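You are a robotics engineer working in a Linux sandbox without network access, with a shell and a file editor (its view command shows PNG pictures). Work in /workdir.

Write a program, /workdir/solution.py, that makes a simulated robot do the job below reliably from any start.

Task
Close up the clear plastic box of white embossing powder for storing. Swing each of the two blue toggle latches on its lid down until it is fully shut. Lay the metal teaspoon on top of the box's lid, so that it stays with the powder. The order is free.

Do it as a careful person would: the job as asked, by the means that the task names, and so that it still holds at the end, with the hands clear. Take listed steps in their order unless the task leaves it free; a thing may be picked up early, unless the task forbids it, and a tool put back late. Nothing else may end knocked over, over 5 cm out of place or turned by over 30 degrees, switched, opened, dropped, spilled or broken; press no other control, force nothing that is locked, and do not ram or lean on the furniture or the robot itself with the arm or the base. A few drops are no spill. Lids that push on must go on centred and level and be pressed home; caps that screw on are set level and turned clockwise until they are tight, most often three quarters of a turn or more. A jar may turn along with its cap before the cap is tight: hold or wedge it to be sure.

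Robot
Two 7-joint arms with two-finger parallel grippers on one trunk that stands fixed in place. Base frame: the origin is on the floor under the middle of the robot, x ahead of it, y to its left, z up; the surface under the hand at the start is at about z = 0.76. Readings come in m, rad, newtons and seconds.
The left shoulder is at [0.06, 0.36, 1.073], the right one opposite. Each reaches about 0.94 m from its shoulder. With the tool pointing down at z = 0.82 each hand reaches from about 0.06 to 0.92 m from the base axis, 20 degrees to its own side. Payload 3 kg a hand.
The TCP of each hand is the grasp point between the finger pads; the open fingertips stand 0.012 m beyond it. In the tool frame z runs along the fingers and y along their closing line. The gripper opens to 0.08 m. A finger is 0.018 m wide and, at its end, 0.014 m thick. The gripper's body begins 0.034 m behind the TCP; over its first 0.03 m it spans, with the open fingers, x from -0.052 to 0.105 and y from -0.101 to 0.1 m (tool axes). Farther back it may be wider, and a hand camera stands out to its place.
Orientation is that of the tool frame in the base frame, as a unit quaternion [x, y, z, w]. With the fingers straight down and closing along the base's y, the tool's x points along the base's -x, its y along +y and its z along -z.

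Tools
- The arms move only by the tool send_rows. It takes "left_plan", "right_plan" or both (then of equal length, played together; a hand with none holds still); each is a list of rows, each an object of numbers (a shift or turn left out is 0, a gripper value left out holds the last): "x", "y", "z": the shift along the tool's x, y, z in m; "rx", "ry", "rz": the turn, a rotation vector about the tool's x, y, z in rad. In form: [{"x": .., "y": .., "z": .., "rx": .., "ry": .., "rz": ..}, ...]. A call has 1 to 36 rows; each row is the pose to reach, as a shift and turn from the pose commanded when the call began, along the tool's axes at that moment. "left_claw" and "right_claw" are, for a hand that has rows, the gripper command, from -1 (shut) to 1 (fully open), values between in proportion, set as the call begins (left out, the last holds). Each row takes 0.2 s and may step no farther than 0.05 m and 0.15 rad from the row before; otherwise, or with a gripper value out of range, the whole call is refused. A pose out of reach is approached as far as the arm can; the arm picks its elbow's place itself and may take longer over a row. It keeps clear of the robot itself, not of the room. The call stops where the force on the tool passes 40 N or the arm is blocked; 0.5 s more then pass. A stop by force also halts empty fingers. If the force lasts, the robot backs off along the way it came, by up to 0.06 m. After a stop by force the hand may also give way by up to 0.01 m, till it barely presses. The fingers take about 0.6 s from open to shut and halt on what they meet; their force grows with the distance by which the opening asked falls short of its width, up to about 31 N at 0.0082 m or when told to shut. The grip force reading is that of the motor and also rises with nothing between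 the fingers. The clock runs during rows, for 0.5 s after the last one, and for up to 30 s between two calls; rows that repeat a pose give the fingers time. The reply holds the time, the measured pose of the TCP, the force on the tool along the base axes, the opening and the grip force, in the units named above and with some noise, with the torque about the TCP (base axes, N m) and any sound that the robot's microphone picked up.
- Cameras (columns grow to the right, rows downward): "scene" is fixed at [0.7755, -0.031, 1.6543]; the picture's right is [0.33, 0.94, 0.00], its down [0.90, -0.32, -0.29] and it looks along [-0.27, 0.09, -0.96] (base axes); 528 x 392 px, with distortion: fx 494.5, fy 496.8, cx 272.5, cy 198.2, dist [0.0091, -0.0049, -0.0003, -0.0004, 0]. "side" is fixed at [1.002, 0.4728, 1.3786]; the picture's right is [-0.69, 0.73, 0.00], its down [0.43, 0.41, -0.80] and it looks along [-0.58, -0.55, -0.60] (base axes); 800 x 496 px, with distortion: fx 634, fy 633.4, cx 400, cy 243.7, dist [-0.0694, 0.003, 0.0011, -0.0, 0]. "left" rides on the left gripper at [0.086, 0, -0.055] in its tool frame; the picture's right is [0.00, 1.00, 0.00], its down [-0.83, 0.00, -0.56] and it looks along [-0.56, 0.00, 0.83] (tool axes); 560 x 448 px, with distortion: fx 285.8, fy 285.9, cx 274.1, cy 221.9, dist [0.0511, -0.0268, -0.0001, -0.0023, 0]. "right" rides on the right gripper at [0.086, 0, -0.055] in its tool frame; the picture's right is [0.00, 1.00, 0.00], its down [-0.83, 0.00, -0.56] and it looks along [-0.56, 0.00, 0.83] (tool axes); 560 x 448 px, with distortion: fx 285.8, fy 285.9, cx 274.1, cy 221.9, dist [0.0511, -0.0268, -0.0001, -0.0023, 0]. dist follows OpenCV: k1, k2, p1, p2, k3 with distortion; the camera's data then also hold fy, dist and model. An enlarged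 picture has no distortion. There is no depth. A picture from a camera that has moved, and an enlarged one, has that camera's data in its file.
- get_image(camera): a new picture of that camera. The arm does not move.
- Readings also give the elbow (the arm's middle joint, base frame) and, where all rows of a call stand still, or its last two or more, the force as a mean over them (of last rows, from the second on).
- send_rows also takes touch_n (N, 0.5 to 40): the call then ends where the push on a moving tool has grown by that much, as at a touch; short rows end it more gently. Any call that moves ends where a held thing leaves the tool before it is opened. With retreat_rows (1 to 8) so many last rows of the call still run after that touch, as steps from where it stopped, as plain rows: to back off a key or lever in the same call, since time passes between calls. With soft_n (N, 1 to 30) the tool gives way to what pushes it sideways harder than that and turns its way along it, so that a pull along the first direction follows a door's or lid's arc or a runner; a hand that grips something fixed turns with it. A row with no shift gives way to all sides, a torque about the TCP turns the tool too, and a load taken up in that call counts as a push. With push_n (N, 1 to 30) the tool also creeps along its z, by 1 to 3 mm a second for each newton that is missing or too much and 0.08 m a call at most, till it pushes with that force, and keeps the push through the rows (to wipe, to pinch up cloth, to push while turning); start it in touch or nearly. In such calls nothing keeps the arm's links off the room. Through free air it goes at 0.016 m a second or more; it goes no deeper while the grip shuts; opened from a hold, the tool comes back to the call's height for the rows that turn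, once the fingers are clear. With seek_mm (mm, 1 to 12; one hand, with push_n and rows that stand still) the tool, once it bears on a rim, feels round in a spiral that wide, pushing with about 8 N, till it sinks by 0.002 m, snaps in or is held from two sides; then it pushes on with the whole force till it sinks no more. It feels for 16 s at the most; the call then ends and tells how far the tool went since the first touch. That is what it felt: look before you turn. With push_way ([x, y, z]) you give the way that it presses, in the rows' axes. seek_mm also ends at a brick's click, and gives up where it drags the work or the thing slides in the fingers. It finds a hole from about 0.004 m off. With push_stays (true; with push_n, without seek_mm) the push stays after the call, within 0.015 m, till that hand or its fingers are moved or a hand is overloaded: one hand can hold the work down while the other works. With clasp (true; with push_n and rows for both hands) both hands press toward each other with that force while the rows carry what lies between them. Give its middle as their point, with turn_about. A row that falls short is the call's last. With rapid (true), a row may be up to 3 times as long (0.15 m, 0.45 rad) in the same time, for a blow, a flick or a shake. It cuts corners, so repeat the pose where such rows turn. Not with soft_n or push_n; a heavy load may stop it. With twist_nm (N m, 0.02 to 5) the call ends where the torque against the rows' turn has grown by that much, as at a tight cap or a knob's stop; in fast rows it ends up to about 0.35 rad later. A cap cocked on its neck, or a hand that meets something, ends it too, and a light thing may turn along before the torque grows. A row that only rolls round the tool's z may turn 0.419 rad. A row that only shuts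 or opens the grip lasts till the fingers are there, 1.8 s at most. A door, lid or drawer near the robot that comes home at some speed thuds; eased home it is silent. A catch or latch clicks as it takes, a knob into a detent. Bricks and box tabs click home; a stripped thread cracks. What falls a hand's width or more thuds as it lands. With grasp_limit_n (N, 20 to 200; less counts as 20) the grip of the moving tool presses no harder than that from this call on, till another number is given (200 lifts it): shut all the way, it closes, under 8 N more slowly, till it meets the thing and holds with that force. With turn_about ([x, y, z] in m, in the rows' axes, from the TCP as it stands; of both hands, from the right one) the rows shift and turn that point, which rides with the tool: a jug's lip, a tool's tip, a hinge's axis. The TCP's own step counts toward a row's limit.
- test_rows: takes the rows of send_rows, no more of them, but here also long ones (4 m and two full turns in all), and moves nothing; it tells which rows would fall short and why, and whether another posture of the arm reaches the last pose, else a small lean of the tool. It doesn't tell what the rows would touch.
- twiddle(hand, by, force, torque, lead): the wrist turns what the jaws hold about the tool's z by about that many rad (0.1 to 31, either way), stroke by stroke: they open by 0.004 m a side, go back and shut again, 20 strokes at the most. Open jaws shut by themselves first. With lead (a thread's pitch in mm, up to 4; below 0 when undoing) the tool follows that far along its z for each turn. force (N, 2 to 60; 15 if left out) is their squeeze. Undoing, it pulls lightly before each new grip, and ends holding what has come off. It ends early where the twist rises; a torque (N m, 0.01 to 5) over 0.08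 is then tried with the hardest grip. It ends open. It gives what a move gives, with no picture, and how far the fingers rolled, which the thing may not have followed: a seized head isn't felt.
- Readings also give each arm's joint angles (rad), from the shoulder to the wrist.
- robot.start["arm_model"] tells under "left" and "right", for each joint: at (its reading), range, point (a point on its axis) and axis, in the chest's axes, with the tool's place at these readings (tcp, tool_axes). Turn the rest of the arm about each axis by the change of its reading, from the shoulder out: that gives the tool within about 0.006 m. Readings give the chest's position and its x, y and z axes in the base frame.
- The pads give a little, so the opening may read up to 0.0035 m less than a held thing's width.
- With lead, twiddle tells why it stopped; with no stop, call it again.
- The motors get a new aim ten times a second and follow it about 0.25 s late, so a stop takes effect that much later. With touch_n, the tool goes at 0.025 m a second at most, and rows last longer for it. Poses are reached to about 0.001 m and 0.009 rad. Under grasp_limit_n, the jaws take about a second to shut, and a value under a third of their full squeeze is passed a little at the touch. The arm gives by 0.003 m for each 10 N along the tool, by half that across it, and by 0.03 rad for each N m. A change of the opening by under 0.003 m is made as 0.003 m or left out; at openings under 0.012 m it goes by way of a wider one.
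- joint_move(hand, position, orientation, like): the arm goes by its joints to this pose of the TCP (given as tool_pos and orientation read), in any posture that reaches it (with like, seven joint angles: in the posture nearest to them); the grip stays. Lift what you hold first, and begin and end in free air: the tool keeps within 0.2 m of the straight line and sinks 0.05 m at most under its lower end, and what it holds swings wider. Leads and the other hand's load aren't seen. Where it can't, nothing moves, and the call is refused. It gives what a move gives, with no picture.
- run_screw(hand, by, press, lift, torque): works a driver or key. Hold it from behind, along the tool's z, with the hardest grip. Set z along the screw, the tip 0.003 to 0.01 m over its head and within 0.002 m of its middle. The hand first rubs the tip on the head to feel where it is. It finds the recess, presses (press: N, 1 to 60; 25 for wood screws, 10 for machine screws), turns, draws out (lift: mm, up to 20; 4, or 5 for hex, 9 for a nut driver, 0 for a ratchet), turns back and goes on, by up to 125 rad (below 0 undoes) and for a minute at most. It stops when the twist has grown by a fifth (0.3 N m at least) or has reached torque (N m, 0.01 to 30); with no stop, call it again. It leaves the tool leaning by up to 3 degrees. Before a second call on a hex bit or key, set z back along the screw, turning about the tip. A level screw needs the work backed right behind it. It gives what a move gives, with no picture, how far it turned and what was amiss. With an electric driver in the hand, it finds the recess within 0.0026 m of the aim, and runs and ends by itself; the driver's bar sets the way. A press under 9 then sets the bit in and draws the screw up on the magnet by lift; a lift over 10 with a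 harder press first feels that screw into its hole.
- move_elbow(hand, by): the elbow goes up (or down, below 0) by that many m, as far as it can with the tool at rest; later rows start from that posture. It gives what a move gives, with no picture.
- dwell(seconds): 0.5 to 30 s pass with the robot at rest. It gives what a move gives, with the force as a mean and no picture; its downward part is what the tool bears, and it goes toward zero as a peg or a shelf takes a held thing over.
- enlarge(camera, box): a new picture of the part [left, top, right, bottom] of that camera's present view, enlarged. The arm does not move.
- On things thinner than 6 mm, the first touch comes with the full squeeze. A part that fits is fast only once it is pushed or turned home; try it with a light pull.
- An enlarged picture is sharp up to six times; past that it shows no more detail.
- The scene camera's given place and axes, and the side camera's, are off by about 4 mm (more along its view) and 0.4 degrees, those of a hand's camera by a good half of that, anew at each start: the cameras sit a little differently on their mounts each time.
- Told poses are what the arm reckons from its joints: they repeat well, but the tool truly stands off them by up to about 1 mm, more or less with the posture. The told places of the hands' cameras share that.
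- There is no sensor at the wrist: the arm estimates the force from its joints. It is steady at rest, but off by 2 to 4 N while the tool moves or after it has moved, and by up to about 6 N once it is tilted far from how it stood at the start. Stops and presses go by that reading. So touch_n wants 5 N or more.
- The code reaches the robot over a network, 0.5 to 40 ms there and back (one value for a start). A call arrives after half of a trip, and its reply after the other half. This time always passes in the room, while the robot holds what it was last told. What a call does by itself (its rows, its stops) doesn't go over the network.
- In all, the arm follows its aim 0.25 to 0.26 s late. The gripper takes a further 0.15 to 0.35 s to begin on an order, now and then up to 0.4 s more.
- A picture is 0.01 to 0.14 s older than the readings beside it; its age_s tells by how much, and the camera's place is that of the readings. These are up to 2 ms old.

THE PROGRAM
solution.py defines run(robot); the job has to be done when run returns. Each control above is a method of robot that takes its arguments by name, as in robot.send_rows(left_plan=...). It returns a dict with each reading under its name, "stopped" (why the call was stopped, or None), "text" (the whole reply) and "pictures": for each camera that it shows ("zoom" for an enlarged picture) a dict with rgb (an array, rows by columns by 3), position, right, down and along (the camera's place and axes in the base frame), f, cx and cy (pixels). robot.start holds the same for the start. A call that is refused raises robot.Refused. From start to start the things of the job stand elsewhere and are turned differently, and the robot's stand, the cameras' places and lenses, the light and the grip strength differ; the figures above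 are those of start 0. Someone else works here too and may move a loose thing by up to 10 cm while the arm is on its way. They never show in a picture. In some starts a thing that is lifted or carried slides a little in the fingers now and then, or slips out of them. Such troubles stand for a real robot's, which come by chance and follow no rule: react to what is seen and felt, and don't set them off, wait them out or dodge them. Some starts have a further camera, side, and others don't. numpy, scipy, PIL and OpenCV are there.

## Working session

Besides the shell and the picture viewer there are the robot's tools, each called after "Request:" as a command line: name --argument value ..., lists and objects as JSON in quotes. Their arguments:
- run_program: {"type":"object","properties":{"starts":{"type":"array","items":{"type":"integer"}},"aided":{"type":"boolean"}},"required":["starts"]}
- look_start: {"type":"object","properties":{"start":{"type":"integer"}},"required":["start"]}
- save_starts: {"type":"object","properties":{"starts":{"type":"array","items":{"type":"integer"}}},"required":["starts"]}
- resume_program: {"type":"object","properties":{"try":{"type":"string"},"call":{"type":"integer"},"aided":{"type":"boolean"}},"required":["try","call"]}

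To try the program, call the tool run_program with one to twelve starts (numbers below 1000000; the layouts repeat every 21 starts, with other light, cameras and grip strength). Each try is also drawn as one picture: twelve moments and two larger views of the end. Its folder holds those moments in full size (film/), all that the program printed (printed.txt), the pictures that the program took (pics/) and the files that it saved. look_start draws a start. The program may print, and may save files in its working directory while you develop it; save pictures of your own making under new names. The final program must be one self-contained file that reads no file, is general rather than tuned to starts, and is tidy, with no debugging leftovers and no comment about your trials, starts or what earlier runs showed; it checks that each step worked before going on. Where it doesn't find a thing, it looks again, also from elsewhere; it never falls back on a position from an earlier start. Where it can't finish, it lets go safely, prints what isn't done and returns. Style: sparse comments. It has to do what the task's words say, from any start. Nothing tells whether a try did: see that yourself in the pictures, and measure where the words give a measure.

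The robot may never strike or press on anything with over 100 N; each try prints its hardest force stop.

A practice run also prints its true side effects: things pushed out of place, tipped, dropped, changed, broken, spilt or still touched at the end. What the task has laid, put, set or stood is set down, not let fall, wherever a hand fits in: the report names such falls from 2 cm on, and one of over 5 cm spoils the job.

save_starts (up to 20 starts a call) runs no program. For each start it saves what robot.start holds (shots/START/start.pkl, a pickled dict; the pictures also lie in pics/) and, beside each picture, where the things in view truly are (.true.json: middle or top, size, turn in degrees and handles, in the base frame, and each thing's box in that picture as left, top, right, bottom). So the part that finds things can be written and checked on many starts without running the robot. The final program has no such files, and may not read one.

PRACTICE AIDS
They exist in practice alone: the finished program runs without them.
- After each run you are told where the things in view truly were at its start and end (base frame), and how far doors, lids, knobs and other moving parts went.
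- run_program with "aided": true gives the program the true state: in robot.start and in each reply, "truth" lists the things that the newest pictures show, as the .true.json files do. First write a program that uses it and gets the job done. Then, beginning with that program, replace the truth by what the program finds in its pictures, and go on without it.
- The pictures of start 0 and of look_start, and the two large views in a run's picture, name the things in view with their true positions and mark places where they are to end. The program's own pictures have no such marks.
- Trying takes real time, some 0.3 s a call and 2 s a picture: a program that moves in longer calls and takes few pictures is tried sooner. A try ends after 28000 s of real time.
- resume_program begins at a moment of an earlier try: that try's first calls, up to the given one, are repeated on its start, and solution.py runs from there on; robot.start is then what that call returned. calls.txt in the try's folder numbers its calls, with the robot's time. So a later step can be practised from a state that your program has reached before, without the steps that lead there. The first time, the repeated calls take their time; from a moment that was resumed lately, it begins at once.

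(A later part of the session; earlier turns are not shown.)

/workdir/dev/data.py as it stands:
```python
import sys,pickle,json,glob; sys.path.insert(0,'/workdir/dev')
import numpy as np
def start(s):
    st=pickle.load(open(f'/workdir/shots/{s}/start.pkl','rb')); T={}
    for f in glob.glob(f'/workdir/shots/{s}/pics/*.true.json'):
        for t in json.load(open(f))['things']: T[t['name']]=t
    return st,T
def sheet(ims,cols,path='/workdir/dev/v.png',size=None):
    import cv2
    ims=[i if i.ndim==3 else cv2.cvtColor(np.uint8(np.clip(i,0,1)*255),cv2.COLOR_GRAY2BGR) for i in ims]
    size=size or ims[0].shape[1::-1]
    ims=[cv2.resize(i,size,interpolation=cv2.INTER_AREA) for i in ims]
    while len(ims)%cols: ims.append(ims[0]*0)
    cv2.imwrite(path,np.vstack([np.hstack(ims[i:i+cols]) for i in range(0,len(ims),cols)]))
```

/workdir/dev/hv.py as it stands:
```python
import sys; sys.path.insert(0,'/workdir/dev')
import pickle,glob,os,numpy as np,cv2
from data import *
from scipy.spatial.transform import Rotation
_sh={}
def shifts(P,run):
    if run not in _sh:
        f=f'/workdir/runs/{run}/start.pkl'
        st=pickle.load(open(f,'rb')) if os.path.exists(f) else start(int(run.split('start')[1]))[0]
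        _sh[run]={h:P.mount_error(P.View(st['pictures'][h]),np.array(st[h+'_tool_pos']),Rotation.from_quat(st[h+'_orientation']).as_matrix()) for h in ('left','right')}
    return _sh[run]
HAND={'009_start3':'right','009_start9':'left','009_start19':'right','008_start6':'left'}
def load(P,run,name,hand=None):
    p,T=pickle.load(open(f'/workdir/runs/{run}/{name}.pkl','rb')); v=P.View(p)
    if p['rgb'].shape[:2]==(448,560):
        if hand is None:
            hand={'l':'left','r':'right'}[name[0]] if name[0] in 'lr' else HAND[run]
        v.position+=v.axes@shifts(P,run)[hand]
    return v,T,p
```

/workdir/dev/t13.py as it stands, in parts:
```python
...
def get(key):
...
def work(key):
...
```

View /workdir/dev/v.png

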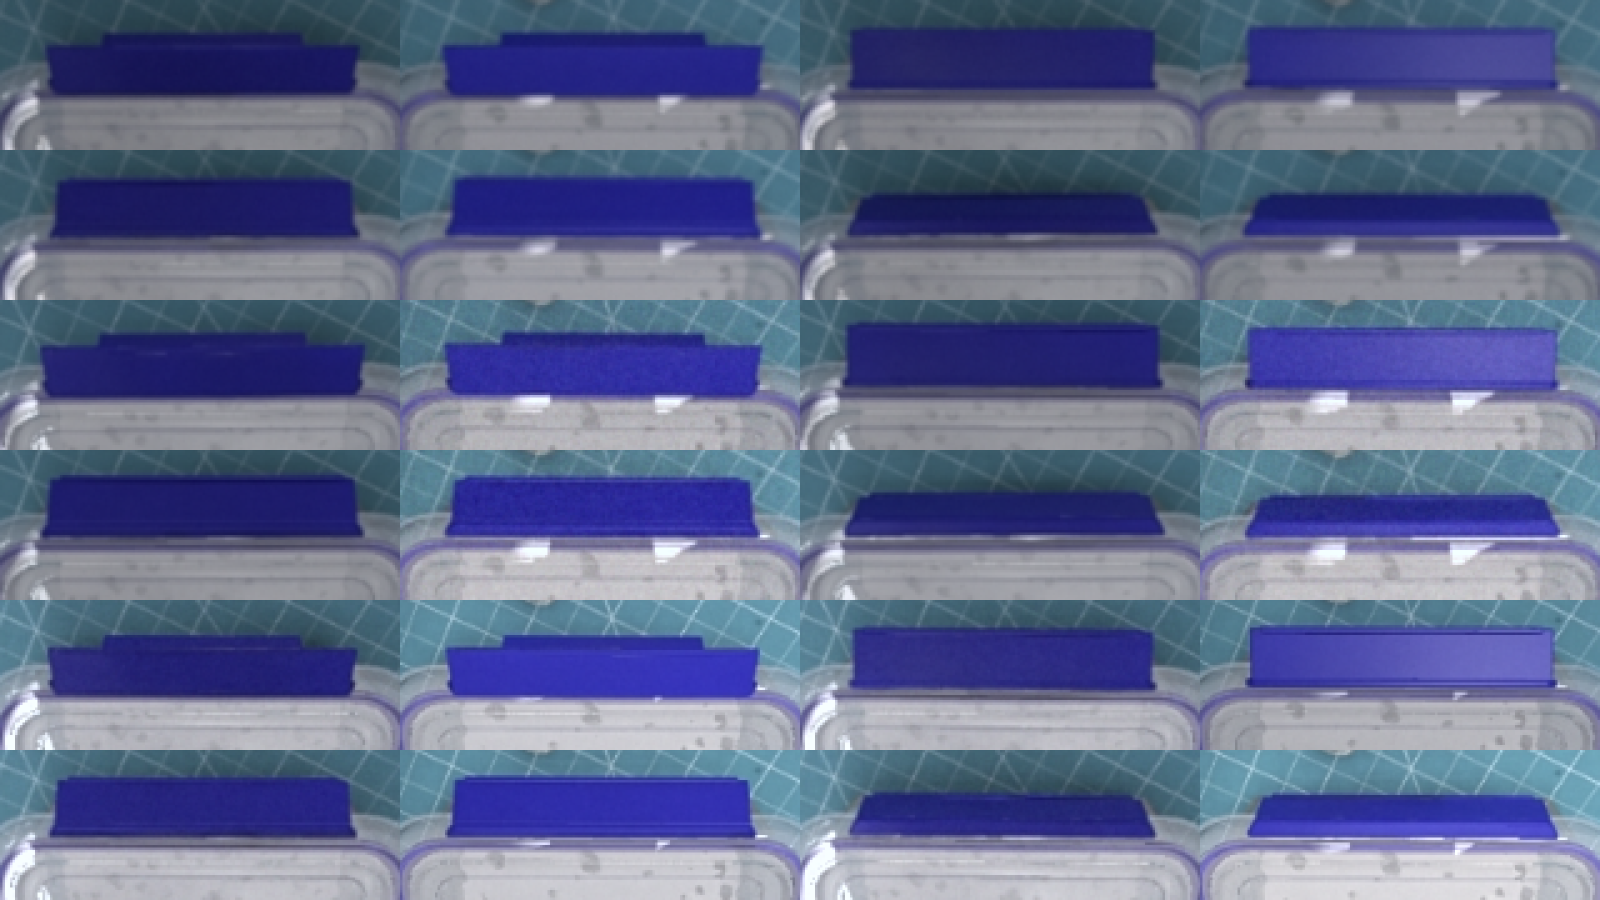

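```bash
cd /workdir/dev; cat > main.py <<'E'
"""Shuts both latches of the embossing powder box, then lays the teaspoon on its lid."""
from typing import NamedTuple

import cv2
import numpy as np
from scipy.optimize import minimize
from scipy.spatial.transform import Rotation

UP = np.array([0.0, 0.0, 1.0])
TABLE_Z = 0.76
TABLE_MIDDLE, TABLE_HALF = np.array([0.56, 0.0, TABLE_Z]), (0.42, 0.7)

SIDE = {"left": 1, "right": -1}
SHOULDER = np.array([0.06, 0.36, 0.0])
FINGERTIP, HALF_FINGER = 0.012, 0.009
TRAVEL_Z = 0.89
PARKED = {hand: (np.array([0.5, side * 0.48, 1.0]), 0.0) for hand, side in SIDE.items()}
SURVEY = [{hand: (np.array([x, side * y, 1.0]), -side * np.pi / 2) for hand, side in SIDE.items()}
          for x, y in ((0.42, 0.45), (0.42, 0.15), (0.68, 0.15), (0.68, 0.45))]
# Outline (y, z; mm) of an open finger on its camera-side face: the black pad and the grey bone behind it.
FINGER_PAD = [(40.1, 7), (49.4, 7), (49.4, -6.2), (48.4, -6.2), (39.6, -14.9), (36.6, -12.5), (36.6, -1)]
FINGER_BONE = [(49.4, 7), (53.1, 7), (53.1, -7), (57.1, -13), (45.1, -20), (39.6, -14.9), (48.4, -6.2), (49.4, -6.2)]

# The box, about the middle of its lid's top.
LID_HEIGHT, LID_HALF = 0.059, np.array([0.092, 0.07])
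GASKET_HALF, GASKET_CORNER, GASKET_DEPTH = np.array([0.087, 0.063]), 0.016, 0.0035
HINGE_REACH, HINGE_DEPTH, LATCH_HALF_WIDTH = 0.0905, 0.001, 0.043
# Flange, plate and hook of a shut latch about its hinge: (outward, sideways, up) ranges in mm.
LATCH_PARTS = [((0.5, 5.3), (-43, 43), (-1.8, -0.3)), ((4.3, 5.5), (-43, 43), (-16.8, -0.3)),
               ((-0.8, 4.5), (-28, 28), (-17, -14.8))]

# The spoon, about the spot under its middle, with the bowl ahead.
SPOON_HALF, SPOON_RISE, BOWL_START, GRASP_SPOT = 0.07, 0.009, 0.022, -0.004
HANDLE_WIDTHS = (0.0035, 0.009)


class Setback(Exception):
    """A step didn't work. hint is where to look next for the thing, if that is known."""

    def __init__(self, why, hint=None):
        super().__init__(why)
        self.hint = hint


# Geometry

def level(angle):
    return np.array([np.cos(angle), np.sin(angle), 0.0])


def wrap(angle, period=2 * np.pi):
    return (angle + period / 2) % period - period / 2


def grid(origin, half, step):
    """Level points about origin, by rows of y and columns of x."""
    x, y = (np.arange(-round(h / step), round(h / step) + 1) * step for h in half)
    return origin + x[None, :, None] * level(0) + y[:, None, None] * level(np.pi / 2)


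class Place(NamedTuple):
    """Where a thing lies: its middle, the direction of its length, and how well it matched."""
    middle: np.ndarray
    yaw: float
    score: float = 0.0

    def axes(self):
        return np.array([level(self.yaw), level(self.yaw + np.pi / 2), UP])

    def points(self, local):
        return self.middle + np.asarray(local) @ self.axes()

    def covers(self, points, half):
        return bool((np.abs((points - self.middle) @ self.axes().T)[..., :2] < half).all())

    def near(self, other, distance):
        """Whether the two lie within distance of each other, and are turned about as little."""
        return (np.linalg.norm((self.middle - other.middle)[:2]) < distance
                and abs(wrap(self.yaw - other.yaw, np.pi)) < 10 * distance)


# Vision

class View:
    """A white-balanced picture and its camera."""

    def __init__(self, picture):
        rgb = np.asarray(picture["rgb"], np.float32)[..., :3]
        high, low = rgb.max(-1), rgb.min(-1)
        grey = rgb[(high - low < 0.3 * high) & (high > 60) & (high < 250)]
        self.rgb = rgb / np.median(grey / grey.mean(1, keepdims=True), 0) if len(grey) > 500 else rgb
        self.position = np.array(picture["position"], float)
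        self.axes = np.column_stack([picture[k] for k in ("right", "down", "along")]).astype(float)
        self.focal = np.array([picture["f"], picture.get("fy", picture["f"])], float)
        self.centre = np.array([picture["cx"], picture["cy"]], float)
        self.dist = np.zeros(5) if picture.get("dist") is None else np.array(picture["dist"], float)
        self.clear = np.ones(rgb.shape[:2], np.uint8)

    def project(self, points):
        """Pixels of points; those behind the camera or far outside its view land off the picture."""
        local = (np.asarray(points, float) - self.position) @ self.axes
        depth = np.maximum(local[..., 2], 1e-4)
        x, y = local[..., 0] / depth, local[..., 1] / depth
        k1, k2, p1, p2, k3 = self.dist
        r2 = x * x + y * y
        gain = 1 + r2 * (k1 + r2 * (k2 + r2 * k3))
        bent = np.stack([x * gain + 2 * p1 * x * y + p2 * (r2 + 2 * x * x),
                         y * gain + 2 * p2 * x * y + p1 * (r2 + 2 * y * y)], -1)
        return np.where((r2 < 2.5)[..., None], bent * self.focal + self.centre, -1e3)

    def silhouette(self, *solids):
        """The pixels covered by convex solids, each given by its corners."""
        drawn = np.zeros(self.clear.shape, np.uint8)
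        for corners in solids:
            cv2.fillConvexPoly(drawn, cv2.convexHull(np.int32(np.round(self.project(corners) * 16))), 1, shift=4)
        return drawn > 0

    def hide_fingers(self, tcp, frame, opening):
        outline = ((-0.005, 0.013), (0.016, 0.013), (-0.005, -0.016), (0.005, -0.034), (0.032, -0.027))
        fingers = np.array([[(x, side * (opening / 2 + y), z) for x in (-0.01, 0.01) for y, z in outline]
                            for side in (-1, 1)])
        self.clear[self.silhouette(*(tcp + fingers @ frame.T))] = 0

    def sample(self, image, points):
        """The image's values at a grid of points, and which of them are in sight."""
        pixels = self.project(points).astype(np.float32)
        return (cv2.remap(image, pixels, None, cv2.INTER_LINEAR, borderMode=cv2.BORDER_REPLICATE),
                cv2.remap(self.clear, pixels, None, cv2.INTER_NEAREST) > 0)

    def top_view(self, image, points, step):
        """Like sample, smoothed so that a coarse grid misses no thin line."""
        nearest = max(self.position[2] - points[0, 0, 2], 0.05)
        return self.sample(cv2.GaussianBlur(image, (0, 0), max(0.4 * step * self.focal[0] / nearest, 0.3)), points)

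    def violet(self):
        red, green, blue = np.moveaxis(self.rgb, -1, 0)
        return np.clip((blue - green - 0.6 * np.abs(green - red)) / (blue + 15), 0, 1)


def correlation(a, b):
    a, b = a - a.mean(), b - b.mean()
    return float(a @ b / (np.linalg.norm(a) * np.linalg.norm(b) + 1e-9))


def climb(score, start, steps):
    """The local maximum of score near start, as (argument, value)."""
    start, steps = np.asarray(start, float), np.asarray(steps)
    simplex = np.vstack([np.zeros(len(start)), np.eye(len(start))])
    found = minimize(lambda q: -score(start + q * steps), simplex[0], method="Nelder-Mead",
                     options={"initial_simplex": simplex, "xatol": 0.03, "fatol": 1e-3, "maxfev": 400})
    return start + found.x * steps, -found.fun


def best_matches(layer, plane, pattern, radius, period, count):
    """The places where pattern(along, across), turned any way, best matches a top view of the plane."""
    spots = grid(np.zeros(3), (radius, radius), plane[0, 1, 0] - plane[0, 0, 0])
    padded = np.pad(np.float32(layer), len(spots) // 2)
    best, best_yaw = np.full(layer.shape, -1.0), np.zeros(layer.shape)
    for yaw in np.arange(0, period, np.radians(4)):
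        shape, window = pattern(spots @ level(yaw), spots @ level(yaw + np.pi / 2))
        window = window / window.sum()
        shape = shape - (shape * window).sum()
        kernel = shape * window / np.sqrt((shape ** 2 * window).sum())
        product, mean, square = (cv2.matchTemplate(image, np.float32(weights), cv2.TM_CCORR) for image, weights in
                                 ((padded, kernel), (padded, window), (padded ** 2, window)))
        score = product / np.sqrt(np.maximum(square - mean ** 2, 0) + 0.01)
        best_yaw[score > best] = yaw
        best = np.maximum(best, score)
    places = []
    for _ in range(count):
        at = np.unravel_index(best.argmax(), best.shape)
        places.append(Place(plane[at], best_yaw[at], best[at]))
        best[np.linalg.norm(plane - plane[at], axis=-1) < 0.04] = -1
    return places


def ranked(places, least):
    return sorted((place for place in places if place.score >= least), key=lambda place: -place.score)


def mount_error(view, tcp, frame):
    """How far a hand's camera sits off its told place (in its own axes), from where it shows the open fingers."""
    spots = [(y, z) for y in np.arange(36, 60, 0.7) for z in np.arange(-20, 9, 0.7)]
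    depth = np.array([[cv2.pointPolygonTest(np.float32(outline), spot, True) for spot in spots]
                      for outline in (FINGER_PAD, FINGER_BONE)])
    on_finger = depth.max(0) > 0
    pattern = np.tile(np.clip(depth[1] - depth[0], -1, 1)[on_finger], 2)
    points = np.array([[(9, side * y, z) for y, z in np.array(spots)[on_finger]] for side in (-1, 1)])
    points = tcp + points / 1000 @ frame.T
    shade = np.log(view.rgb.mean(-1) + 20)

    def match(shift):
        return correlation(view.sample(shade, points - view.axes @ shift)[0].ravel(), pattern)

    sideways, ahead = np.arange(-0.006, 0.0061, 0.002), np.arange(-0.012, 0.0121, 0.004)
    first = max(((a, b, c) for a in sideways for b in sideways for c in ahead), key=match)
    shift, score = climb(match, first, 0.001)
    return shift if score > 0.8 else np.zeros(3)


def gasket_distance(along, across):
    beyond = np.abs(np.stack([along, across], -1)) - (GASKET_HALF - GASKET_CORNER)
    return np.linalg.norm(np.maximum(beyond, 0), axis=-1) + np.minimum(beyond.max(-1), 0) - GASKET_CORNER


def lid_pattern(along, across):
    distance = gasket_distance(along, across)
    latch = (np.abs(across) < LATCH_HALF_WIDTH) & (distance > 0) & (np.abs(along) > GASKET_HALF[0])
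    shape = np.maximum(np.exp(-0.5 * (distance / 0.003) ** 2), latch)
    return shape, (distance > -0.03) & (distance < np.where(latch, 0.006, 0.012))


def fit_box(view, guess):
    """The lid's top near a guess, scored by how well the violet gasket under it fits."""
    spots = grid(-GASKET_DEPTH * UP, GASKET_HALF + 0.012, 0.0013).reshape(-1, 3)
    distance = gasket_distance(spots[:, 0], spots[:, 1])
    band = (np.abs(distance) < 0.006) & (np.abs(spots[:, 1]) > LATCH_HALF_WIDTH + 0.004)
    spots, ridge = spots[band][None], np.exp(-0.5 * (distance[band] / 0.002) ** 2)
    violet = np.minimum(view.violet(), 0.35)

    def match(pose):
        values, seen = view.sample(violet, Place(pose[:3], pose[3]).points(spots))
        return correlation(values[seen], ridge[seen[0]]) if seen.mean() > 0.6 else 0.0

    pose, score = climb(match, [*guess.middle, guess.yaw], [0.002, 0.002, 0.002, 0.02])
    return Place(pose[:3], wrap(pose[3], np.pi), score)


def find_boxes(view, around=None):
    """What looks like the box, best first, anywhere on the table or around a place."""
    step = 0.003
    middle, half = (TABLE_MIDDLE, TABLE_HALF) if around is None else (around.middle, (0.2, 0.2))
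    plane = grid(np.array([*middle[:2], TABLE_Z + LID_HEIGHT]), half, step)
    violet, seen = view.top_view(view.violet(), plane - GASKET_DEPTH * UP, step)
    guesses = best_matches(np.minimum(violet / 0.2, 1) * seen, plane, lid_pattern, 0.12, np.pi, 2)
    return ranked((fit_box(view, guess) for guess in guesses), 0.5 if around is None else 0.65)


def latch_is_shut(view, box, outward):
    """Whether the blue patch at the box's outward end looks more like a shut latch than one at any other angle."""
    hinge = box.middle + HINGE_REACH * outward - HINGE_DEPTH * UP
    axes = np.array([outward, np.cross(UP, outward), UP])
    sweep, *parts = (np.array([(r, s, z) for r in rs for s in ss for z in zs]) / 1000 @ axes
                     for rs, ss, zs in [((-6, 20), (-50, 50), (-20, 10))] + LATCH_PARTS)
    blue = (view.violet() > 0.38) & view.silhouette(hinge + sweep)

    def overlap(angle):
        swing = Rotation.from_rotvec(-np.radians(angle) * axes[1])
        drawn = (view.silhouette(*(hinge + shift * outward + swing.apply(part) for part in parts))
                 for shift in np.linspace(-0.001, 0.001, 5))
        return max(np.count_nonzero(shape & blue) / max(np.count_nonzero(shape | blue), 1) for shape in drawn)

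    return overlap(0) > max(0.7, *(overlap(angle) for angle in range(10, 101, 10)))


def spoon_distance(along, across):
    bowl = (np.hypot((along - 0.0455) / 0.0235, across / 0.0145) - 1) * 0.016
    half_width = np.interp(along, [-0.06, 0.015], [0.004, 0.002])
    return np.minimum(bowl, np.hypot(np.maximum(np.abs(along + 0.021) - 0.046, 0), across) - half_width)


def spoon_pattern(along, across):
    distance = spoon_distance(along, across)
    return np.clip(0.8 - distance / 0.003, 0, 1), (distance < 0.014) * np.where(along < BOWL_START, 1.0, 0.5)


def steel(view, plane):
    """A top view by millimetres, how steel-like (grey, glinting, unlike the ground) each spot is, and what is seen."""
    top, seen = view.top_view(view.rgb, plane, 0.001)
    ground = cv2.medianBlur(np.uint8(np.clip(top, 0, 255)), 45)
    apart = np.abs(np.log((np.minimum(top, 255) + 25) / (ground + np.float32(25)))).max(-1)
    shade = np.log(top.mean(-1) + 25)
    glint = cv2.GaussianBlur(np.abs(shade - cv2.GaussianBlur(shade, (0, 0), 1.2)), (0, 0), 0.8)
    grey = np.clip(2.2 - 10 * np.ptp(top, axis=-1) / (top.max(-1) + 15), 0, 1)
    layer = grey * (0.4 * np.minimum(apart / 0.35, 1) + 0.6 * np.minimum(glint / 0.045, 1))
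    layer = cv2.morphologyEx(layer, cv2.MORPH_CLOSE, cv2.getStructuringElement(cv2.MORPH_ELLIPSE, (7, 7)))
    return top, layer * seen, seen


def fit_spoon(view, guess):
    """The spoon near a guess, scored by its shape and marked down for what a steel spoon wouldn't show."""
    around = grid(np.zeros(3), (0.11, 0.05), 0.001)
    around[..., 2] = np.interp(around[..., 0], [-SPOON_HALF, 0.015], [0.004, 0.012])
    top, layer, seen = steel(view, guess.points(around))
    spots = grid(np.zeros(3), (0.09, 0.03), 0.001)
    along, across = spots[..., 0], spots[..., 1]
    shape, window = spoon_pattern(along, across)

    def warp(image, pose):
        cells = (Place(np.array([*pose[:2], 0]), pose[2]).points(spots) - around[0, 0])[..., :2] * 1000
        return cv2.remap(np.float32(image), np.float32(cells), None, cv2.INTER_LINEAR)

    def match(pose):
        used = (window > 0) & (warp(seen, pose) > 0.9)
        return correlation(warp(layer, pose)[used], shape[used]) if used.sum() > 0.6 * (window > 0).sum() else 0.0

    pose, score = climb(match, np.zeros(3), [0.002, 0.001, 0.02])
    bright, layer, distance = warp(top, pose).mean(-1), warp(layer, pose), spoon_distance(along, across)
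    shade = np.log(bright + 25)
    bowl, handle = (distance < 0) & (along > BOWL_START), (distance < 0) & (along < BOWL_START)
    left, right = (np.median(shade[(distance > 0.005) & (distance < 0.012) & (side * across > 0)]) for side in (1, -1))
    faults = [0.55 - layer[bowl].mean(), 0.4 - layer[handle].mean(),
              0.55 - np.median(bright[bowl]) / np.median(view.rgb),
              2 * (abs(shade[bowl & (distance < -0.003)].std() - 0.22) - 0.08),
              0.5 * (abs(left - right) - 0.25)]
    return Place(guess.points([*pose[:2], 0]), wrap(guess.yaw + pose[2]), score - np.maximum(faults, 0).sum())


def spoons_on(view, middle, half, count):
    plane = grid(middle, half, 0.001)
    layer = cv2.blur(steel(view, plane + SPOON_RISE * UP)[1], (3, 3))
    guesses = best_matches(layer[::2, ::2], plane[::2, ::2], spoon_pattern, 0.086, 2 * np.pi, count)
    return [fit_spoon(view, guess) for guess in guesses]


def find_spoons(view, box, around=None):
    """What looks like the spoon, best first: on the lid, and anywhere on the table or around a place."""
    middle, half = (TABLE_MIDDLE, TABLE_HALF) if around is None else (around.middle, (0.2, 0.2))
    found = [spoon for spoon in spoons_on(view, np.array([*middle[:2], TABLE_Z]), half, 8 if around is None else 4)
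             if not box.covers(spoon.middle, LID_HALF)]
    found += [spoon for spoon in spoons_on(view, box.middle, (0.1, 0.1), 3) if box.covers(spoon.middle, LID_HALF)]
    return ranked(found, 0.64)


# Motion

def down_frame(heading):
    """The tool pointing down, its camera looking along heading."""
    return np.column_stack([-level(heading), level(heading + np.pi / 2), -UP])


def from_shoulder(hand, position):
    return (position - SHOULDER * SIDE[hand] ** np.array([0, 1, 0]))[:2]


def easy_heading(hand, position, heading, period=2 * np.pi):
    """The heading, give or take whole periods, that lies nearest to the middle of the wrist's range."""
    x, y = from_shoulder(hand, position)
    middle = np.arctan2(y, x) - SIDE[hand] * np.pi / 4
    return middle + wrap(heading - middle, period)


class Rig:
    """The robot with its hands pointing down. Goals are {hand: (position, heading)}."""

    def __init__(self, robot):
        self.robot, self.reading = robot, robot.start
        pictures = robot.start["pictures"]
        self.fixed_cameras = [camera for camera in pictures if camera not in SIDE]
        self.mount = {hand: mount_error(View(pictures[hand]), *self.pose(hand)) for hand in SIDE}

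    def pose(self, hand):
        return (np.array(self.reading[hand + "_tool_pos"], float),
                Rotation.from_quat(self.reading[hand + "_orientation"]).as_matrix())

    def stand(self, hand):
        position, frame = self.pose(hand)
        return position, easy_heading(hand, position, np.arctan2(-frame[1, 0], -frame[0, 0]))

    def holds_handle(self, hand):
        return HANDLE_WIDTHS[0] < self.reading[hand + "_grip_width"] < HANDLE_WIDTHS[1]

    def look(self, camera):
        view = View(self.robot.get_image(camera=camera)["pictures"][camera])
        if camera in SIDE:
            view.position += view.axes @ self.mount[camera]
            view.hide_fingers(*self.pose(camera), self.reading[camera + "_grip_width"])
        return view

    def line(self, hand, goal, shares):
        """Poses at these shares of the straight way to a goal."""
        (start, begin), end = self.stand(hand), easy_heading(hand, *goal)
        tilt = Rotation.from_matrix(down_frame(begin).T @ self.pose(hand)[1]).as_rotvec()
        return [(start + (goal[0] - start) * share,
                 down_frame(begin + (end - begin) * share) @ Rotation.from_rotvec(tilt * (1 - share)).as_matrix())
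                for share in shares]

    def rows(self, hand, poses):
        start, frame = self.pose(hand)
        steps = [[*frame.T @ (position - start), *Rotation.from_matrix(frame.T @ axes).as_rotvec()]
                 for position, axes in poses]
        return [dict(zip(("x", "y", "z", "rx", "ry", "rz"), map(float, step))) for step in steps]

    def reaches(self, *goals):
        """Whether the hands could go to the first goals, and on to the others."""
        plans = {hand + "_plan": self.rows(hand, self.line(hand, goals[0][hand], np.linspace(0.1, 1, 10))
                                           + [self.line(hand, later[hand], [1])[0] for later in goals[1:]])
                 for hand in goals[0]}
        return "short" not in self.robot.test_rows(**plans)["text"]

    def move(self, goals, step=0.04, claw=None, touch=None):
        """Goes straight to the goals and tells whether a touch of that force ended the way."""
        count = 1
        for hand, goal in goals.items():
            (start, begin), tilt = self.stand(hand), np.arccos(np.clip(-self.pose(hand)[1][2, 2], -1, 1))
            count = max(count, np.linalg.norm(goal[0] - start) / step,
                        (abs(easy_heading(hand, *goal) - begin) + tilt) / 0.13)
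        shares = np.linspace(0, 1, int(np.ceil(count)) + 1)[1:]
        ways = {hand: self.line(hand, goal, shares) for hand, goal in goals.items()}
        options = {} if touch is None else {"touch_n": touch}
        if claw is not None:
            options.update({hand + "_claw": claw for hand in goals})
        for first in range(0, len(shares), 24):
            plans = {hand + "_plan": self.rows(hand, way[first:first + 24]) for hand, way in ways.items()}
            self.reading = self.robot.send_rows(**plans, **options)
            stopped = self.reading["stopped"]
            if stopped and touch and "as was asked" in stopped:
                return True
            if stopped:
                raise Setback(stopped)
        if any(np.linalg.norm(self.pose(hand)[0] - goal[0]) > 0.012 for hand, goal in goals.items()):
            raise Setback("a hand fell short of its goal")
        return False

    def shift(self, hand, by, **options):
        position, heading = self.stand(hand)
        return self.move({hand: (position + by, heading)}, **options)

    def rise(self, height=TRAVEL_Z, step=0.03):
        stands = {hand: self.stand(hand) for hand in SIDE}
        goals = {hand: (np.array([*position[:2], height]), heading)
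                 for hand, (position, heading) in stands.items() if position[2] < height - 0.005}
        if goals:
            self.move(goals, step)

    def park(self, hands=SIDE):
        self.rise()
        goals = {hand: PARKED[hand] for hand in hands if np.linalg.norm(self.pose(hand)[0] - PARKED[hand][0]) > 0.02}
        if goals:
            self.move(goals, claw=1)

    def views(self):
        """Pictures of the table: from the fixed cameras with the arms aside, then from hands that pass over it."""
        self.park()
        yield from map(self.look, self.fixed_cameras)
        for goals in SURVEY:
            self.move(goals, claw=1)
            yield from map(self.look, SIDE)


# The job

def persist(rig, name, find, attempt, guess=None):
    """Calls attempt(place, failures there) till it works, following its hints and searching anew without one."""
    failed, why = [], f"the {name} was not found"

    def failures(place):
        return sum(place.near(other, 0.03) for other in failed)

    for _ in range(10):
        if guess is None or failures(guess) > 3:
            guess = next((place for view in rig.views() for place in find(view) if failures(place) < 2), None)
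            if guess is None:
                break
        try:
            return attempt(guess, failures(guess))
        except Setback as setback:
            failed.append(guess)
            why, guess = str(setback), setback.hint
            print(f"Trying again: {why}.")
            rig.rise()
    raise Setback(why)


def confirm(name, sightings, expected, slack):
    """The best sighting of a thing, if that is where it was expected."""
    if not sightings:
        raise Setback(f"the {name} is not in sight")
    if not sightings[0].near(expected, slack):
        raise Setback(f"the {name} is not where it was", sightings[0])
    return sightings[0]


def latch_way(box, hand):
    """The way from the box's middle to the latch on that hand's side."""
    return level(box.yaw % np.pi) * SIDE[hand]


def latch_goals(box, hands, gap, height):
    """The fingers' flanks gap outside the hinges and their tips height above them, the cameras looking inward."""
    goals = {}
    for hand in hands:
        outward = latch_way(box, hand)
        position = box.middle + (HINGE_REACH + gap + HALF_FINGER) * outward + (height - HINGE_DEPTH + FINGERTIP) * UP
        goals[hand] = position, np.arctan2(-outward[1], -outward[0])
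    return goals


def see_box(rig, hands, expected, slack):
    """The box as the hands see it together (their errors largely cancel), and each one's view and sighting."""
    views = {hand: rig.look(hand) for hand in hands}
    found = {hand: find_boxes(view, expected) for hand, view in views.items()}
    confirm("box", ranked(sum(found.values(), []), 0), expected, slack + 0.004)
    own = {hand: boxes[0] for hand, boxes in found.items() if boxes}
    turn = np.mean([wrap(box.yaw - expected.yaw, np.pi) for box in own.values()])
    box = Place(np.mean([box.middle for box in own.values()], 0), expected.yaw + turn)
    return confirm("box", [box], expected, slack), {hand: (views[hand], own[hand]) for hand in own}


def press_latches(rig, box, hands, gap):
    """Wipes a finger down past each latch, presses it in toward the box and looks whether it is shut."""
    rig.park([hand for hand in SIDE if hand not in hands])
    rig.move(latch_goals(box, hands, 0, 0.12), claw=1)
    box, _ = see_box(rig, hands, box, 0.03)
    try:
        rig.move(latch_goals(box, hands, gap, 0.04))
        see_box(rig, hands, box, 0.005)
        rig.move(latch_goals(box, hands, gap, 0.018), claw=-0.3)
        if not rig.move(latch_goals(box, hands, gap, -0.019), step=0.004, touch=8):
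            rig.move(latch_goals(box, hands, 0.002, -0.019), step=0.001, touch=6)
            rig.move(latch_goals(box, hands, gap + 0.004, -0.019), step=0.005)
        rig.rise()
        rig.move(latch_goals(box, hands, 0, 0.12), claw=1)
        box, sights = see_box(rig, hands, box, 0.03)
    except Setback as setback:
        raise Setback(str(setback), setback.hint or box) from None
    for hand in hands:
        if hand not in sights or not latch_is_shut(*sights[hand], latch_way(box, hand)):
            raise Setback(f"the {hand} latch is not seen to be shut", box)
    return box


def shut_latches(rig):
    def attempt(box, failures):
        together = rig.reaches(latch_goals(box, SIDE, 0, 0.12), latch_goals(box, SIDE, 0.01, -0.019))
        for hands in [list(SIDE)] if together else [[hand] for hand in SIDE]:
            box = press_latches(rig, box, hands, 0.0105 + 0.001 * failures)
        return box

    pictures = rig.robot.start["pictures"]
    seen = ranked((box for camera in pictures for box in find_boxes(View(pictures[camera]))), 0)
    return persist(rig, "box", find_boxes, attempt, seen[0] if seen else None)


def grip_goal(hand, place, heading, height):
    """The fingertips height above a place, closing across it, turned as near to heading as that allows."""
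    return {hand: (place.middle + (height + FINGERTIP) * UP, heading + wrap(place.yaw - heading, np.pi))}


def grasp_spot(spoon):
    return spoon._replace(middle=spoon.points([GRASP_SPOT, 0, 0]))


def choose_grip(rig, spoon, failures):
    """A hand and heading that reach the spoon; after failures, the next best."""
    hands = sorted(SIDE, key=lambda hand: abs(np.linalg.norm(from_shoulder(hand, spoon.middle)) - 0.5))
    choices = [(hand, easy_heading(hand, spoon.middle, spoon.yaw, np.pi) + flip) for hand in hands for flip in (0, np.pi)]
    for hand, heading in choices[failures:] + choices[:failures]:
        rig.park([other for other in SIDE if other != hand])
        if rig.reaches(*(grip_goal(hand, spoon, heading, height) for height in (0.12, 0))):
            return hand, heading
    raise Setback("the spoon is out of reach")


def touch_down(rig, hand, place, heading, claw=None):
    """Lowers the hand till it touches, and tells whether that was at the place's height."""
    touched = (rig.move(grip_goal(hand, place, heading, 0.01), step=0.005, touch=8, claw=claw)
               or rig.move(grip_goal(hand, place, heading, -0.008), step=0.002, touch=6))
    return touched and rig.pose(hand)[0][2] - FINGERTIP - place.middle[2] < 0.007


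def pick_up(rig, hand, heading, spoon, box):
    """Closes the fingers on the spoon's handle, with a fresh look at each height on the way down."""
    rig.move(grip_goal(hand, spoon, heading, 0.12), claw=1)
    spoon = confirm("spoon", find_spoons(rig.look(hand), box, spoon), spoon, 0.03)

    def check_spoon():
        seen = fit_spoon(rig.look(hand), spoon)
        if seen.score < 0.5 or not seen.near(spoon, 0.012):
            raise Setback("the spoon is not where it was", spoon)

    rig.move(grip_goal(hand, grasp_spot(spoon), heading, 0.045), claw=0)
    check_spoon()
    if not touch_down(rig, hand, grasp_spot(spoon), heading):
        raise Setback("the fingers did not get down beside the spoon", spoon)
    rig.shift(hand, 0.0012 * UP)
    check_spoon()
    rig.shift(hand, np.zeros(3), claw=-1)
    if not rig.holds_handle(hand):
        rig.shift(hand, np.zeros(3), claw=0)
        raise Setback("the fingers did not close on the handle", spoon)
    return grasp_spot(spoon)


def let_go(rig, hand):
    rig.shift(hand, np.zeros(3), claw=-0.3)
    rig.shift(hand, 0.03 * UP, step=0.01)


def set_on_lid(rig, hand, box):
    """Carries the held spoon to the middle of the lid and lowers it till it bears there."""
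    heading = easy_heading(hand, box.middle, box.yaw, np.pi)
    for _ in range(5):
        rig.rise(box.middle[2] + 0.03 + FINGERTIP, step=0.015)
        rig.move(grip_goal(hand, box, heading, 0.03), step=0.025)
        found = find_boxes(rig.look(hand), box)
        if not found:
            rig.shift(hand, 0.08 * UP, step=0.02)
            found = find_boxes(rig.look(hand), box)
        if not found:
            break
        steady, box = found[0].near(box, 0.008), found[0]._replace(middle=np.array([*found[0].middle[:2], box.middle[2]]))
        if steady and touch_down(rig, hand, box, heading):
            found = find_boxes(rig.look(hand), box)
            if found and found[0].near(box, 0.015) and rig.holds_handle(hand):
                return box
    raise Setback("the spoon could not be set on the lid")


def lay_spoon(rig, box):
    def attempt(spoon, failures):
        nonlocal box
        hand, heading = choose_grip(rig, spoon, failures)
        home = pick_up(rig, hand, heading, spoon, box)
        try:
            box = set_on_lid(rig, hand, box)
        except Setback as setback:
            if rig.holds_handle(hand) and "left the tool" not in str(setback):
                rig.rise()
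                rig.move(grip_goal(hand, home, heading, 0.09), step=0.025)
                touch_down(rig, hand, home, heading)
                let_go(rig, hand)
                box = persist(rig, "box", find_boxes, lambda place, _: place)
                raise Setback(str(setback), home) from None
            position, heading = rig.stand(hand)
            below = box.middle[2] if box.covers(position, LID_HALF) else TABLE_Z
            raise Setback("the spoon slipped out", Place(np.array([*position[:2], below]), heading)) from None
        let_go(rig, hand)
        rig.move(grip_goal(hand, box, rig.stand(hand)[1], 0.12), claw=1)
        view = rig.look(hand)
        box = (find_boxes(view, box) or [box])[0]
        spoon = confirm("spoon", find_spoons(view, box, box), box, 0.05)
        if not box.covers(spoon.points([[-SPOON_HALF, 0, 0], [SPOON_HALF, 0, 0]]), LID_HALF):
            raise Setback("the spoon juts out over the lid", spoon)

    persist(rig, "spoon", lambda view: find_spoons(view, box), attempt)


def run(robot):
    rig = Rig(robot)
    undone = ["shutting the latches", "laying the spoon on the lid"]
    try:
        box = shut_latches(rig)
        undone.pop(0)
        lay_spoon(rig, box)
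        undone.pop(0)
    except (Setback, robot.Refused) as trouble:
        print(f"Not done: {' and '.join(undone)} ({trouble}).")
    try:
        rig.park()
    except (Setback, robot.Refused) as trouble:
        print(f"The hands are not parked ({trouble}).")
    if not undone:
        print("Done: both latches are shut and the spoon lies on the lid.")
E
cat > devtail.py <<'E'


# ---- development logging ----
import functools as _ft, time as _t
_log = open("log.txt", "w", buffering=1)
np.set_printoptions(precision=4, suppress=True, linewidth=200)
def _fmt(r):
    if isinstance(r, Place): return "(%.4f %.4f %.4f %.1f s%.2f)" % (*r.middle, np.degrees(r.yaw), r.score)
    if isinstance(r, list): return " ".join(map(_fmt, r))
    return str(r)
_depth = [0]
def _wrap(name):
    f = globals()[name]
    @_ft.wraps(f)
    def g(*a, **k):
        _depth[0] += 1; t = _t.process_time()
        try: r = f(*a, **k)
        finally: _depth[0] -= 1
        if _depth[0] == 0: print(" ", name, _fmt(r), "%.1fs" % (_t.process_time() - t), file=_log)
        return r
    globals()[name] = g
for _n in ("find_boxes", "find_spoons", "fit_spoon", "latch_is_shut", "mount_error"): _wrap(_n)
_move, _look, _reaches = Rig.move, Rig.look, Rig.reaches
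def _m(self, goals, *a, **k):
    try: return _move(self, goals, *a, **k)
    finally:
        r = self.reading
        print("move t=%.1f" % r["clock"], k, *["%s %s err %s w%.4f F%s" % (h[0], self.pose(h)[0], np.round((self.pose(h)[0] - goals[h][0]) * 1000, 1), r[h + "_grip_width"], np.round(r[h + "_ft_force"], 1)) for h in goals], (r.get("stopped") or "")[:90], r.get("heard") or "", file=_log)
def _l(self, c):
    print("look", c, file=_log); return _look(self, c)
def _r(self, *g):
    r = _reaches(self, *g); print("reaches", list(g[0]), r, file=_log); return r
Rig.move, Rig.look, Rig.reaches = _m, _l, _r
E
cat > build.sh <<'E'
#!/bin/sh
cd /workdir/dev
if [ "$1" = final ]; then cp main.py ../solution.py; else cat main.py devtail.py $1 > ../solution.py; fi
E
chmod +x build.sh; ./build.sh
cat > t18.py <<'E'
import sys; sys.argv=['x','run']
import t13, main as P
from hv import *
t13.P=P
from t13 import get,tool
from multiprocessing import Pool
np.set_printoptions(precision=2,suppress=True,linewidth=200)
def job(s):
    st,T=start(s); c=np.array(T['powder box lid']['centre']); out=[]
    for cam,p in st['pictures'].items():
        v=P.View(p); P.ranked=lambda pl,least: sorted(pl,key=lambda q:-q.score)
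        for b in P.find_boxes(v): out.append((s,cam,b.score,np.linalg.norm((b.middle-c)[:2]),b.middle[2]))
    return out
with Pool(2) as p: R=sum(p.map(job,range(61)),[])
good=[r for r in R if r[3]<0.025]; bad=[r for r in R if r[3]>=0.025]
print('best per start',np.sort([max(r[2] for r in good if r[0]==s) for s in range(61)])[:8])
print([ (r[0],r[1],round(r[2],2),round(r[3],3),round(r[4],3)) for r in sorted(bad,key=lambda r:-r[2])[:10]])
print([ (r[0],r[1],round(r[2],2),round(r[3],3),round(r[4],3)) for r in sorted(good,key=lambda r:-abs(r[4]-.819))[:8]])
E
time python t18.py
```

```text
best per start [0.89 0.9  0.91 0.92 0.92 0.92 0.92 0.93]
[(8, 'right', np.float64(0.71), np.float64(0.038), np.float64(0.819)), (0, 'left', np.float64(0.45), np.float64(0.123), np.float64(0.825)), (41, 'side', np.float64(0.41), np.float64(0.124), np.float64(0.818)), (38, 'side', np.float64(0.41), np.float64(0.129), np.float64(0.808)), (60, 'side', np.float64(0.41), np.float64(0.126), np.float64(0.816)), (25, 'left', np.float64(0.41), np.float64(0.129), np.float64(0.815)), (53, 'side', np.float64(0.41), np.float64(0.119), np.float64(0.798)), (51, 'side', np.float64(0.4), np.float64(0.122), np.float64(0.812)), (59, 'left', np.float64(0.4), np.float64(0.122), np.float64(0.813)), (1, 'side', np.float64(0.4), np.float64(0.111), np.float64(0.777))]
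[(30, 'scene', np.float64(0.96), np.float64(0.006), np.float64(0.802)), (24, 'scene', np.float64(0.9), np.float64(0.012), np.float64(0.802)), (60, 'scene', np.float64(0.96), np.float64(0.008), np.float64(0.803)), (34, 'scene', np.float64(0.97), np.float64(0.008), np.float64(0.803)), (26, 'scene', np.float64(0.97), np.float64(0.008), np.float64(0.804)), (16, 'scene', np.float64(0.94), np.float64(0.009), np.float64(0.804)), (10, 'scene', np.float64(0.96), np.float64(0.007), np.float64(0.805)), (13, 'scene', np.float64(0.95), np.float64(0.006), np.float64(0.805))]
real	0m53.706s
user	1m38.669s
sys	0m1.982s
```

Request:
run_program --starts '[100,101]' --aided false

```text
start 100: the program ran to its end; ended at 79 s after 51 calls; force stops 0; side effects: none; picture: runs/010_start100/film.png
truly, at the start (base frame, m): right powder box latch middle [0.724, -0.069, 0.821], turned to 100.0 degrees (shut 0.0, open 100.0); left powder box latch middle [0.637, 0.103, 0.821], turned to 100.0 degrees (shut 0.0, open 100.0); teaspoon middle [0.336, 0.242, 0.767], turned 59.0 degrees; powder box lid middle [0.681, 0.017, 0.815], turned -63.0 degrees; powder tray middle [0.665, 0.27, 0.77], turned -4.0 degrees; scrap paper middle [0.675, 0.42, 0.76], its own corners [[0.598, 0.468, 0.76], [0.604, 0.364, 0.76], [0.752, 0.371, 0.76], [0.746, 0.476, 0.76]], 100% lying open; piece of twine middle [0.541, 0.518, 0.761]; heat tool switch middle [0.678, -0.277, 0.792], turned to -0.0 degrees (shut 0.0, open -22.0); heat tool middle [0.712, -0.3, 0.792], turned 10.0 degrees; large clear stamp middle [0.595, -0.205, 0.769], turned -82.0 degrees; anti-static powder brush middle [0.742, -0.131, 0.778], turned 13.0 degrees; dust cloth middle [0.665, 0.595, 0.761], its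 own corners [[0.592, 0.68, 0.761], [0.579, 0.523, 0.764], [0.735, 0.509, 0.764], [0.749, 0.667, 0.762]], 100% lying open; wire stand middle [0.777, -0.289, 0.773], turned to -0.0 degrees (shut 0.0, open 62.0); craft mat middle [0.75, -0.15, 0.761], turned -90.0 degrees; brush cap middle [0.748, -0.077, 0.774], turned 13.0 degrees; card front middle [0.85, 0.27, 0.76], turned -86.0 degrees
truly, at the end (base frame, m): right powder box latch middle [0.723, -0.067, 0.811], turned to -0.0 degrees (shut 0.0, open 100.0); left powder box latch middle [0.64, 0.099, 0.811], turned to -0.0 degrees (shut 0.0, open 100.0); teaspoon middle [0.681, 0.015, 0.826], turned 119.0 degrees; powder box lid middle [0.681, 0.016, 0.815], turned -63.0 degrees; piece of twine middle [0.541, 0.518, 0.761]; scrap paper middle [0.675, 0.42, 0.76], its own corners [[0.598, 0.468, 0.76], [0.604, 0.364, 0.76], [0.752, 0.371, 0.76], [0.746, 0.476, 0.76]], 100% lying open; dust cloth middle [0.665, 0.595, 0.761], its own corners [[0.592, 0.68, 0.761], [0.579, 0.523, 0.764], [0.735, 0.509, 0.764], [0.749, 0.667, 0.762]], 100% lying open; heat tool switch middle [0.678, -0.277, 0.792], turned to -0.0 degrees (shut 0.0, open -22.0); heat tool middle [0.712, -0.3, 0.792], turned 10.0 degrees; tweezer arm middle [0.739, -0.397, 0.768], turned to -0.0 degrees (shut 0.0, open 4.0); cross-lock tweezers middle [0.757, -0.391, 0.77], turned -6.0 degrees; powder tray middle [0.665, 0.27, 0.77], turned -4.0 degrees; gel pen middle [0.603, -0.725, 0.764], turned -92.0 degrees; heat tool cord middle [0.768, -0.554, 0.768]; large clear stamp middle [0.595, -0.205, 0.769], turned -82.0 degrees; gift box lid middle [0.81, 0.61, 0.794], turned -82.0 degrees
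truly, parts that move: right powder box latch turns from 0 (shut) to 100 (open) degrees: 100 at the start, -0 to 100 on the way, -0 at the end; left powder box latch turns from 0 (shut) to 100 (open) degrees: 100 at the start, -0 to 100 on the way, -0 at the end; heat tool switch turns from 0 (shut) to -22 (open) degrees: -0 at the start, -0 to -0 on the way, -0 at the end; wire stand turns from 0 (shut) to 62 (open) degrees: -0 at the start, -0 to -0 on the way, -0 at the end; tweezer arm turns from 0 (shut) to 4 (open) degrees: -0 at the start, -0 to -0 on the way, -0 at the end
Trying again: the spoon is not where it was.
Trying again: the spoon is not in sight.
Done: both latches are shut and the spoon lies on the lid.

start 101: the program ran to its end; ended at 55 s after 38 calls; force stops 0; side effects: none; picture: runs/010_start101/film.png
truly, at the start (base frame, m): right powder box latch middle [0.724, -0.019, 0.821], turned to 100.0 degrees (shut 0.0, open 100.0); left powder box latch middle [0.637, 0.153, 0.821], turned to 100.0 degrees (shut 0.0, open 100.0); teaspoon middle [0.289, 0.14, 0.767], turned 176.0 degrees; powder box lid middle [0.681, 0.067, 0.815], turned -63.0 degrees; powder tray middle [0.665, 0.32, 0.77], turned -4.0 degrees; heat tool switch middle [0.678, -0.227, 0.792], turned to -0.0 degrees (shut 0.0, open -22.0); heat tool middle [0.712, -0.25, 0.792], turned 10.0 degrees; large clear stamp middle [0.595, -0.155, 0.769], turned -82.0 degrees; scrap paper middle [0.675, 0.47, 0.76], its own corners [[0.598, 0.518, 0.76], [0.604, 0.414, 0.76], [0.752, 0.421, 0.76], [0.746, 0.526, 0.76]], 100% lying open; wire stand middle [0.777, -0.239, 0.773], turned to -0.0 degrees (shut 0.0, open 62.0); cross-lock tweezers middle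 [0.757, -0.341, 0.77], turned -6.0 degrees; anti-static powder brush middle [0.742, -0.081, 0.778], turned 13.0 degrees; tweezer arm middle [0.739, -0.347, 0.768], turned to -0.0 degrees (shut 0.0, open 4.0); embossing powder box middle [0.681, 0.067, 0.789], turned -63.0 degrees; craft mat middle [0.75, -0.1, 0.761], turned -90.0 degrees; piece of twine middle [0.541, 0.568, 0.761]
truly, at the end (base frame, m): right powder box latch middle [0.723, -0.016, 0.811], turned to -0.0 degrees (shut 0.0, open 100.0); left powder box latch middle [0.64, 0.15, 0.811], turned to -0.0 degrees (shut 0.0, open 100.0); teaspoon middle [0.678, 0.07, 0.826], turned 116.0 degrees; powder box lid middle [0.681, 0.067, 0.815], turned -64.0 degrees; piece of twine middle [0.541, 0.568, 0.761]; scrap paper middle [0.675, 0.47, 0.76], its own corners [[0.598, 0.518, 0.76], [0.604, 0.414, 0.76], [0.752, 0.421, 0.76], [0.746, 0.526, 0.76]], 100% lying open; gel pen middle [0.603, -0.675, 0.764], turned -92.0 degrees; powder tray middle [0.665, 0.32, 0.77], turned -4.0 degrees; dust cloth middle [0.665, 0.645, 0.761], its own corners [[0.592, 0.73, 0.761], [0.579, 0.573, 0.764], [0.735, 0.559, 0.764], [0.749, 0.717, 0.762]], 100% lying open; heat tool cord middle [0.768, -0.504, 0.768]; tweezer arm middle [0.739, -0.347, 0.768], turned to -0.0 degrees (shut 0.0, open 4.0); cross-lock tweezers middle [0.757, -0.341, 0.77], turned -6.0 degrees; heat tool middle [0.712, -0.25, 0.792], turned 10.0 degrees; heat tool switch middle [0.678, -0.227, 0.792], turned to -0.0 degrees (shut 0.0, open -22.0); gel pen middle [0.707, -0.689, 0.764], turned -83.0 degrees; card strip middle [0.55, -0.8, 0.76], turned -87.0 degrees
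truly, parts that move: right powder box latch turns from 0 (shut) to 100 (open) degrees: 100 at the start, 0 to 100 on the way, -0 at the end; left powder box latch turns from 0 (shut) to 100 (open) degrees: 100 at the start, -0 to 100 on the way, -0 at the end; heat tool switch turns from 0 (shut) to -22 (open) degrees: -0 at the start, -0 to -0 on the way, -0 at the end; wire stand turns from 0 (shut) to 62 (open) degrees: -0 at the start, -0 to -0 on the way, -0 at the end; tweezer arm turns from 0 (shut) to 4 (open) degrees: -0 at the start, -0 to -0 on the way, -0 at the end
Done: both latches are shut and the spoon lies on the lid.
```

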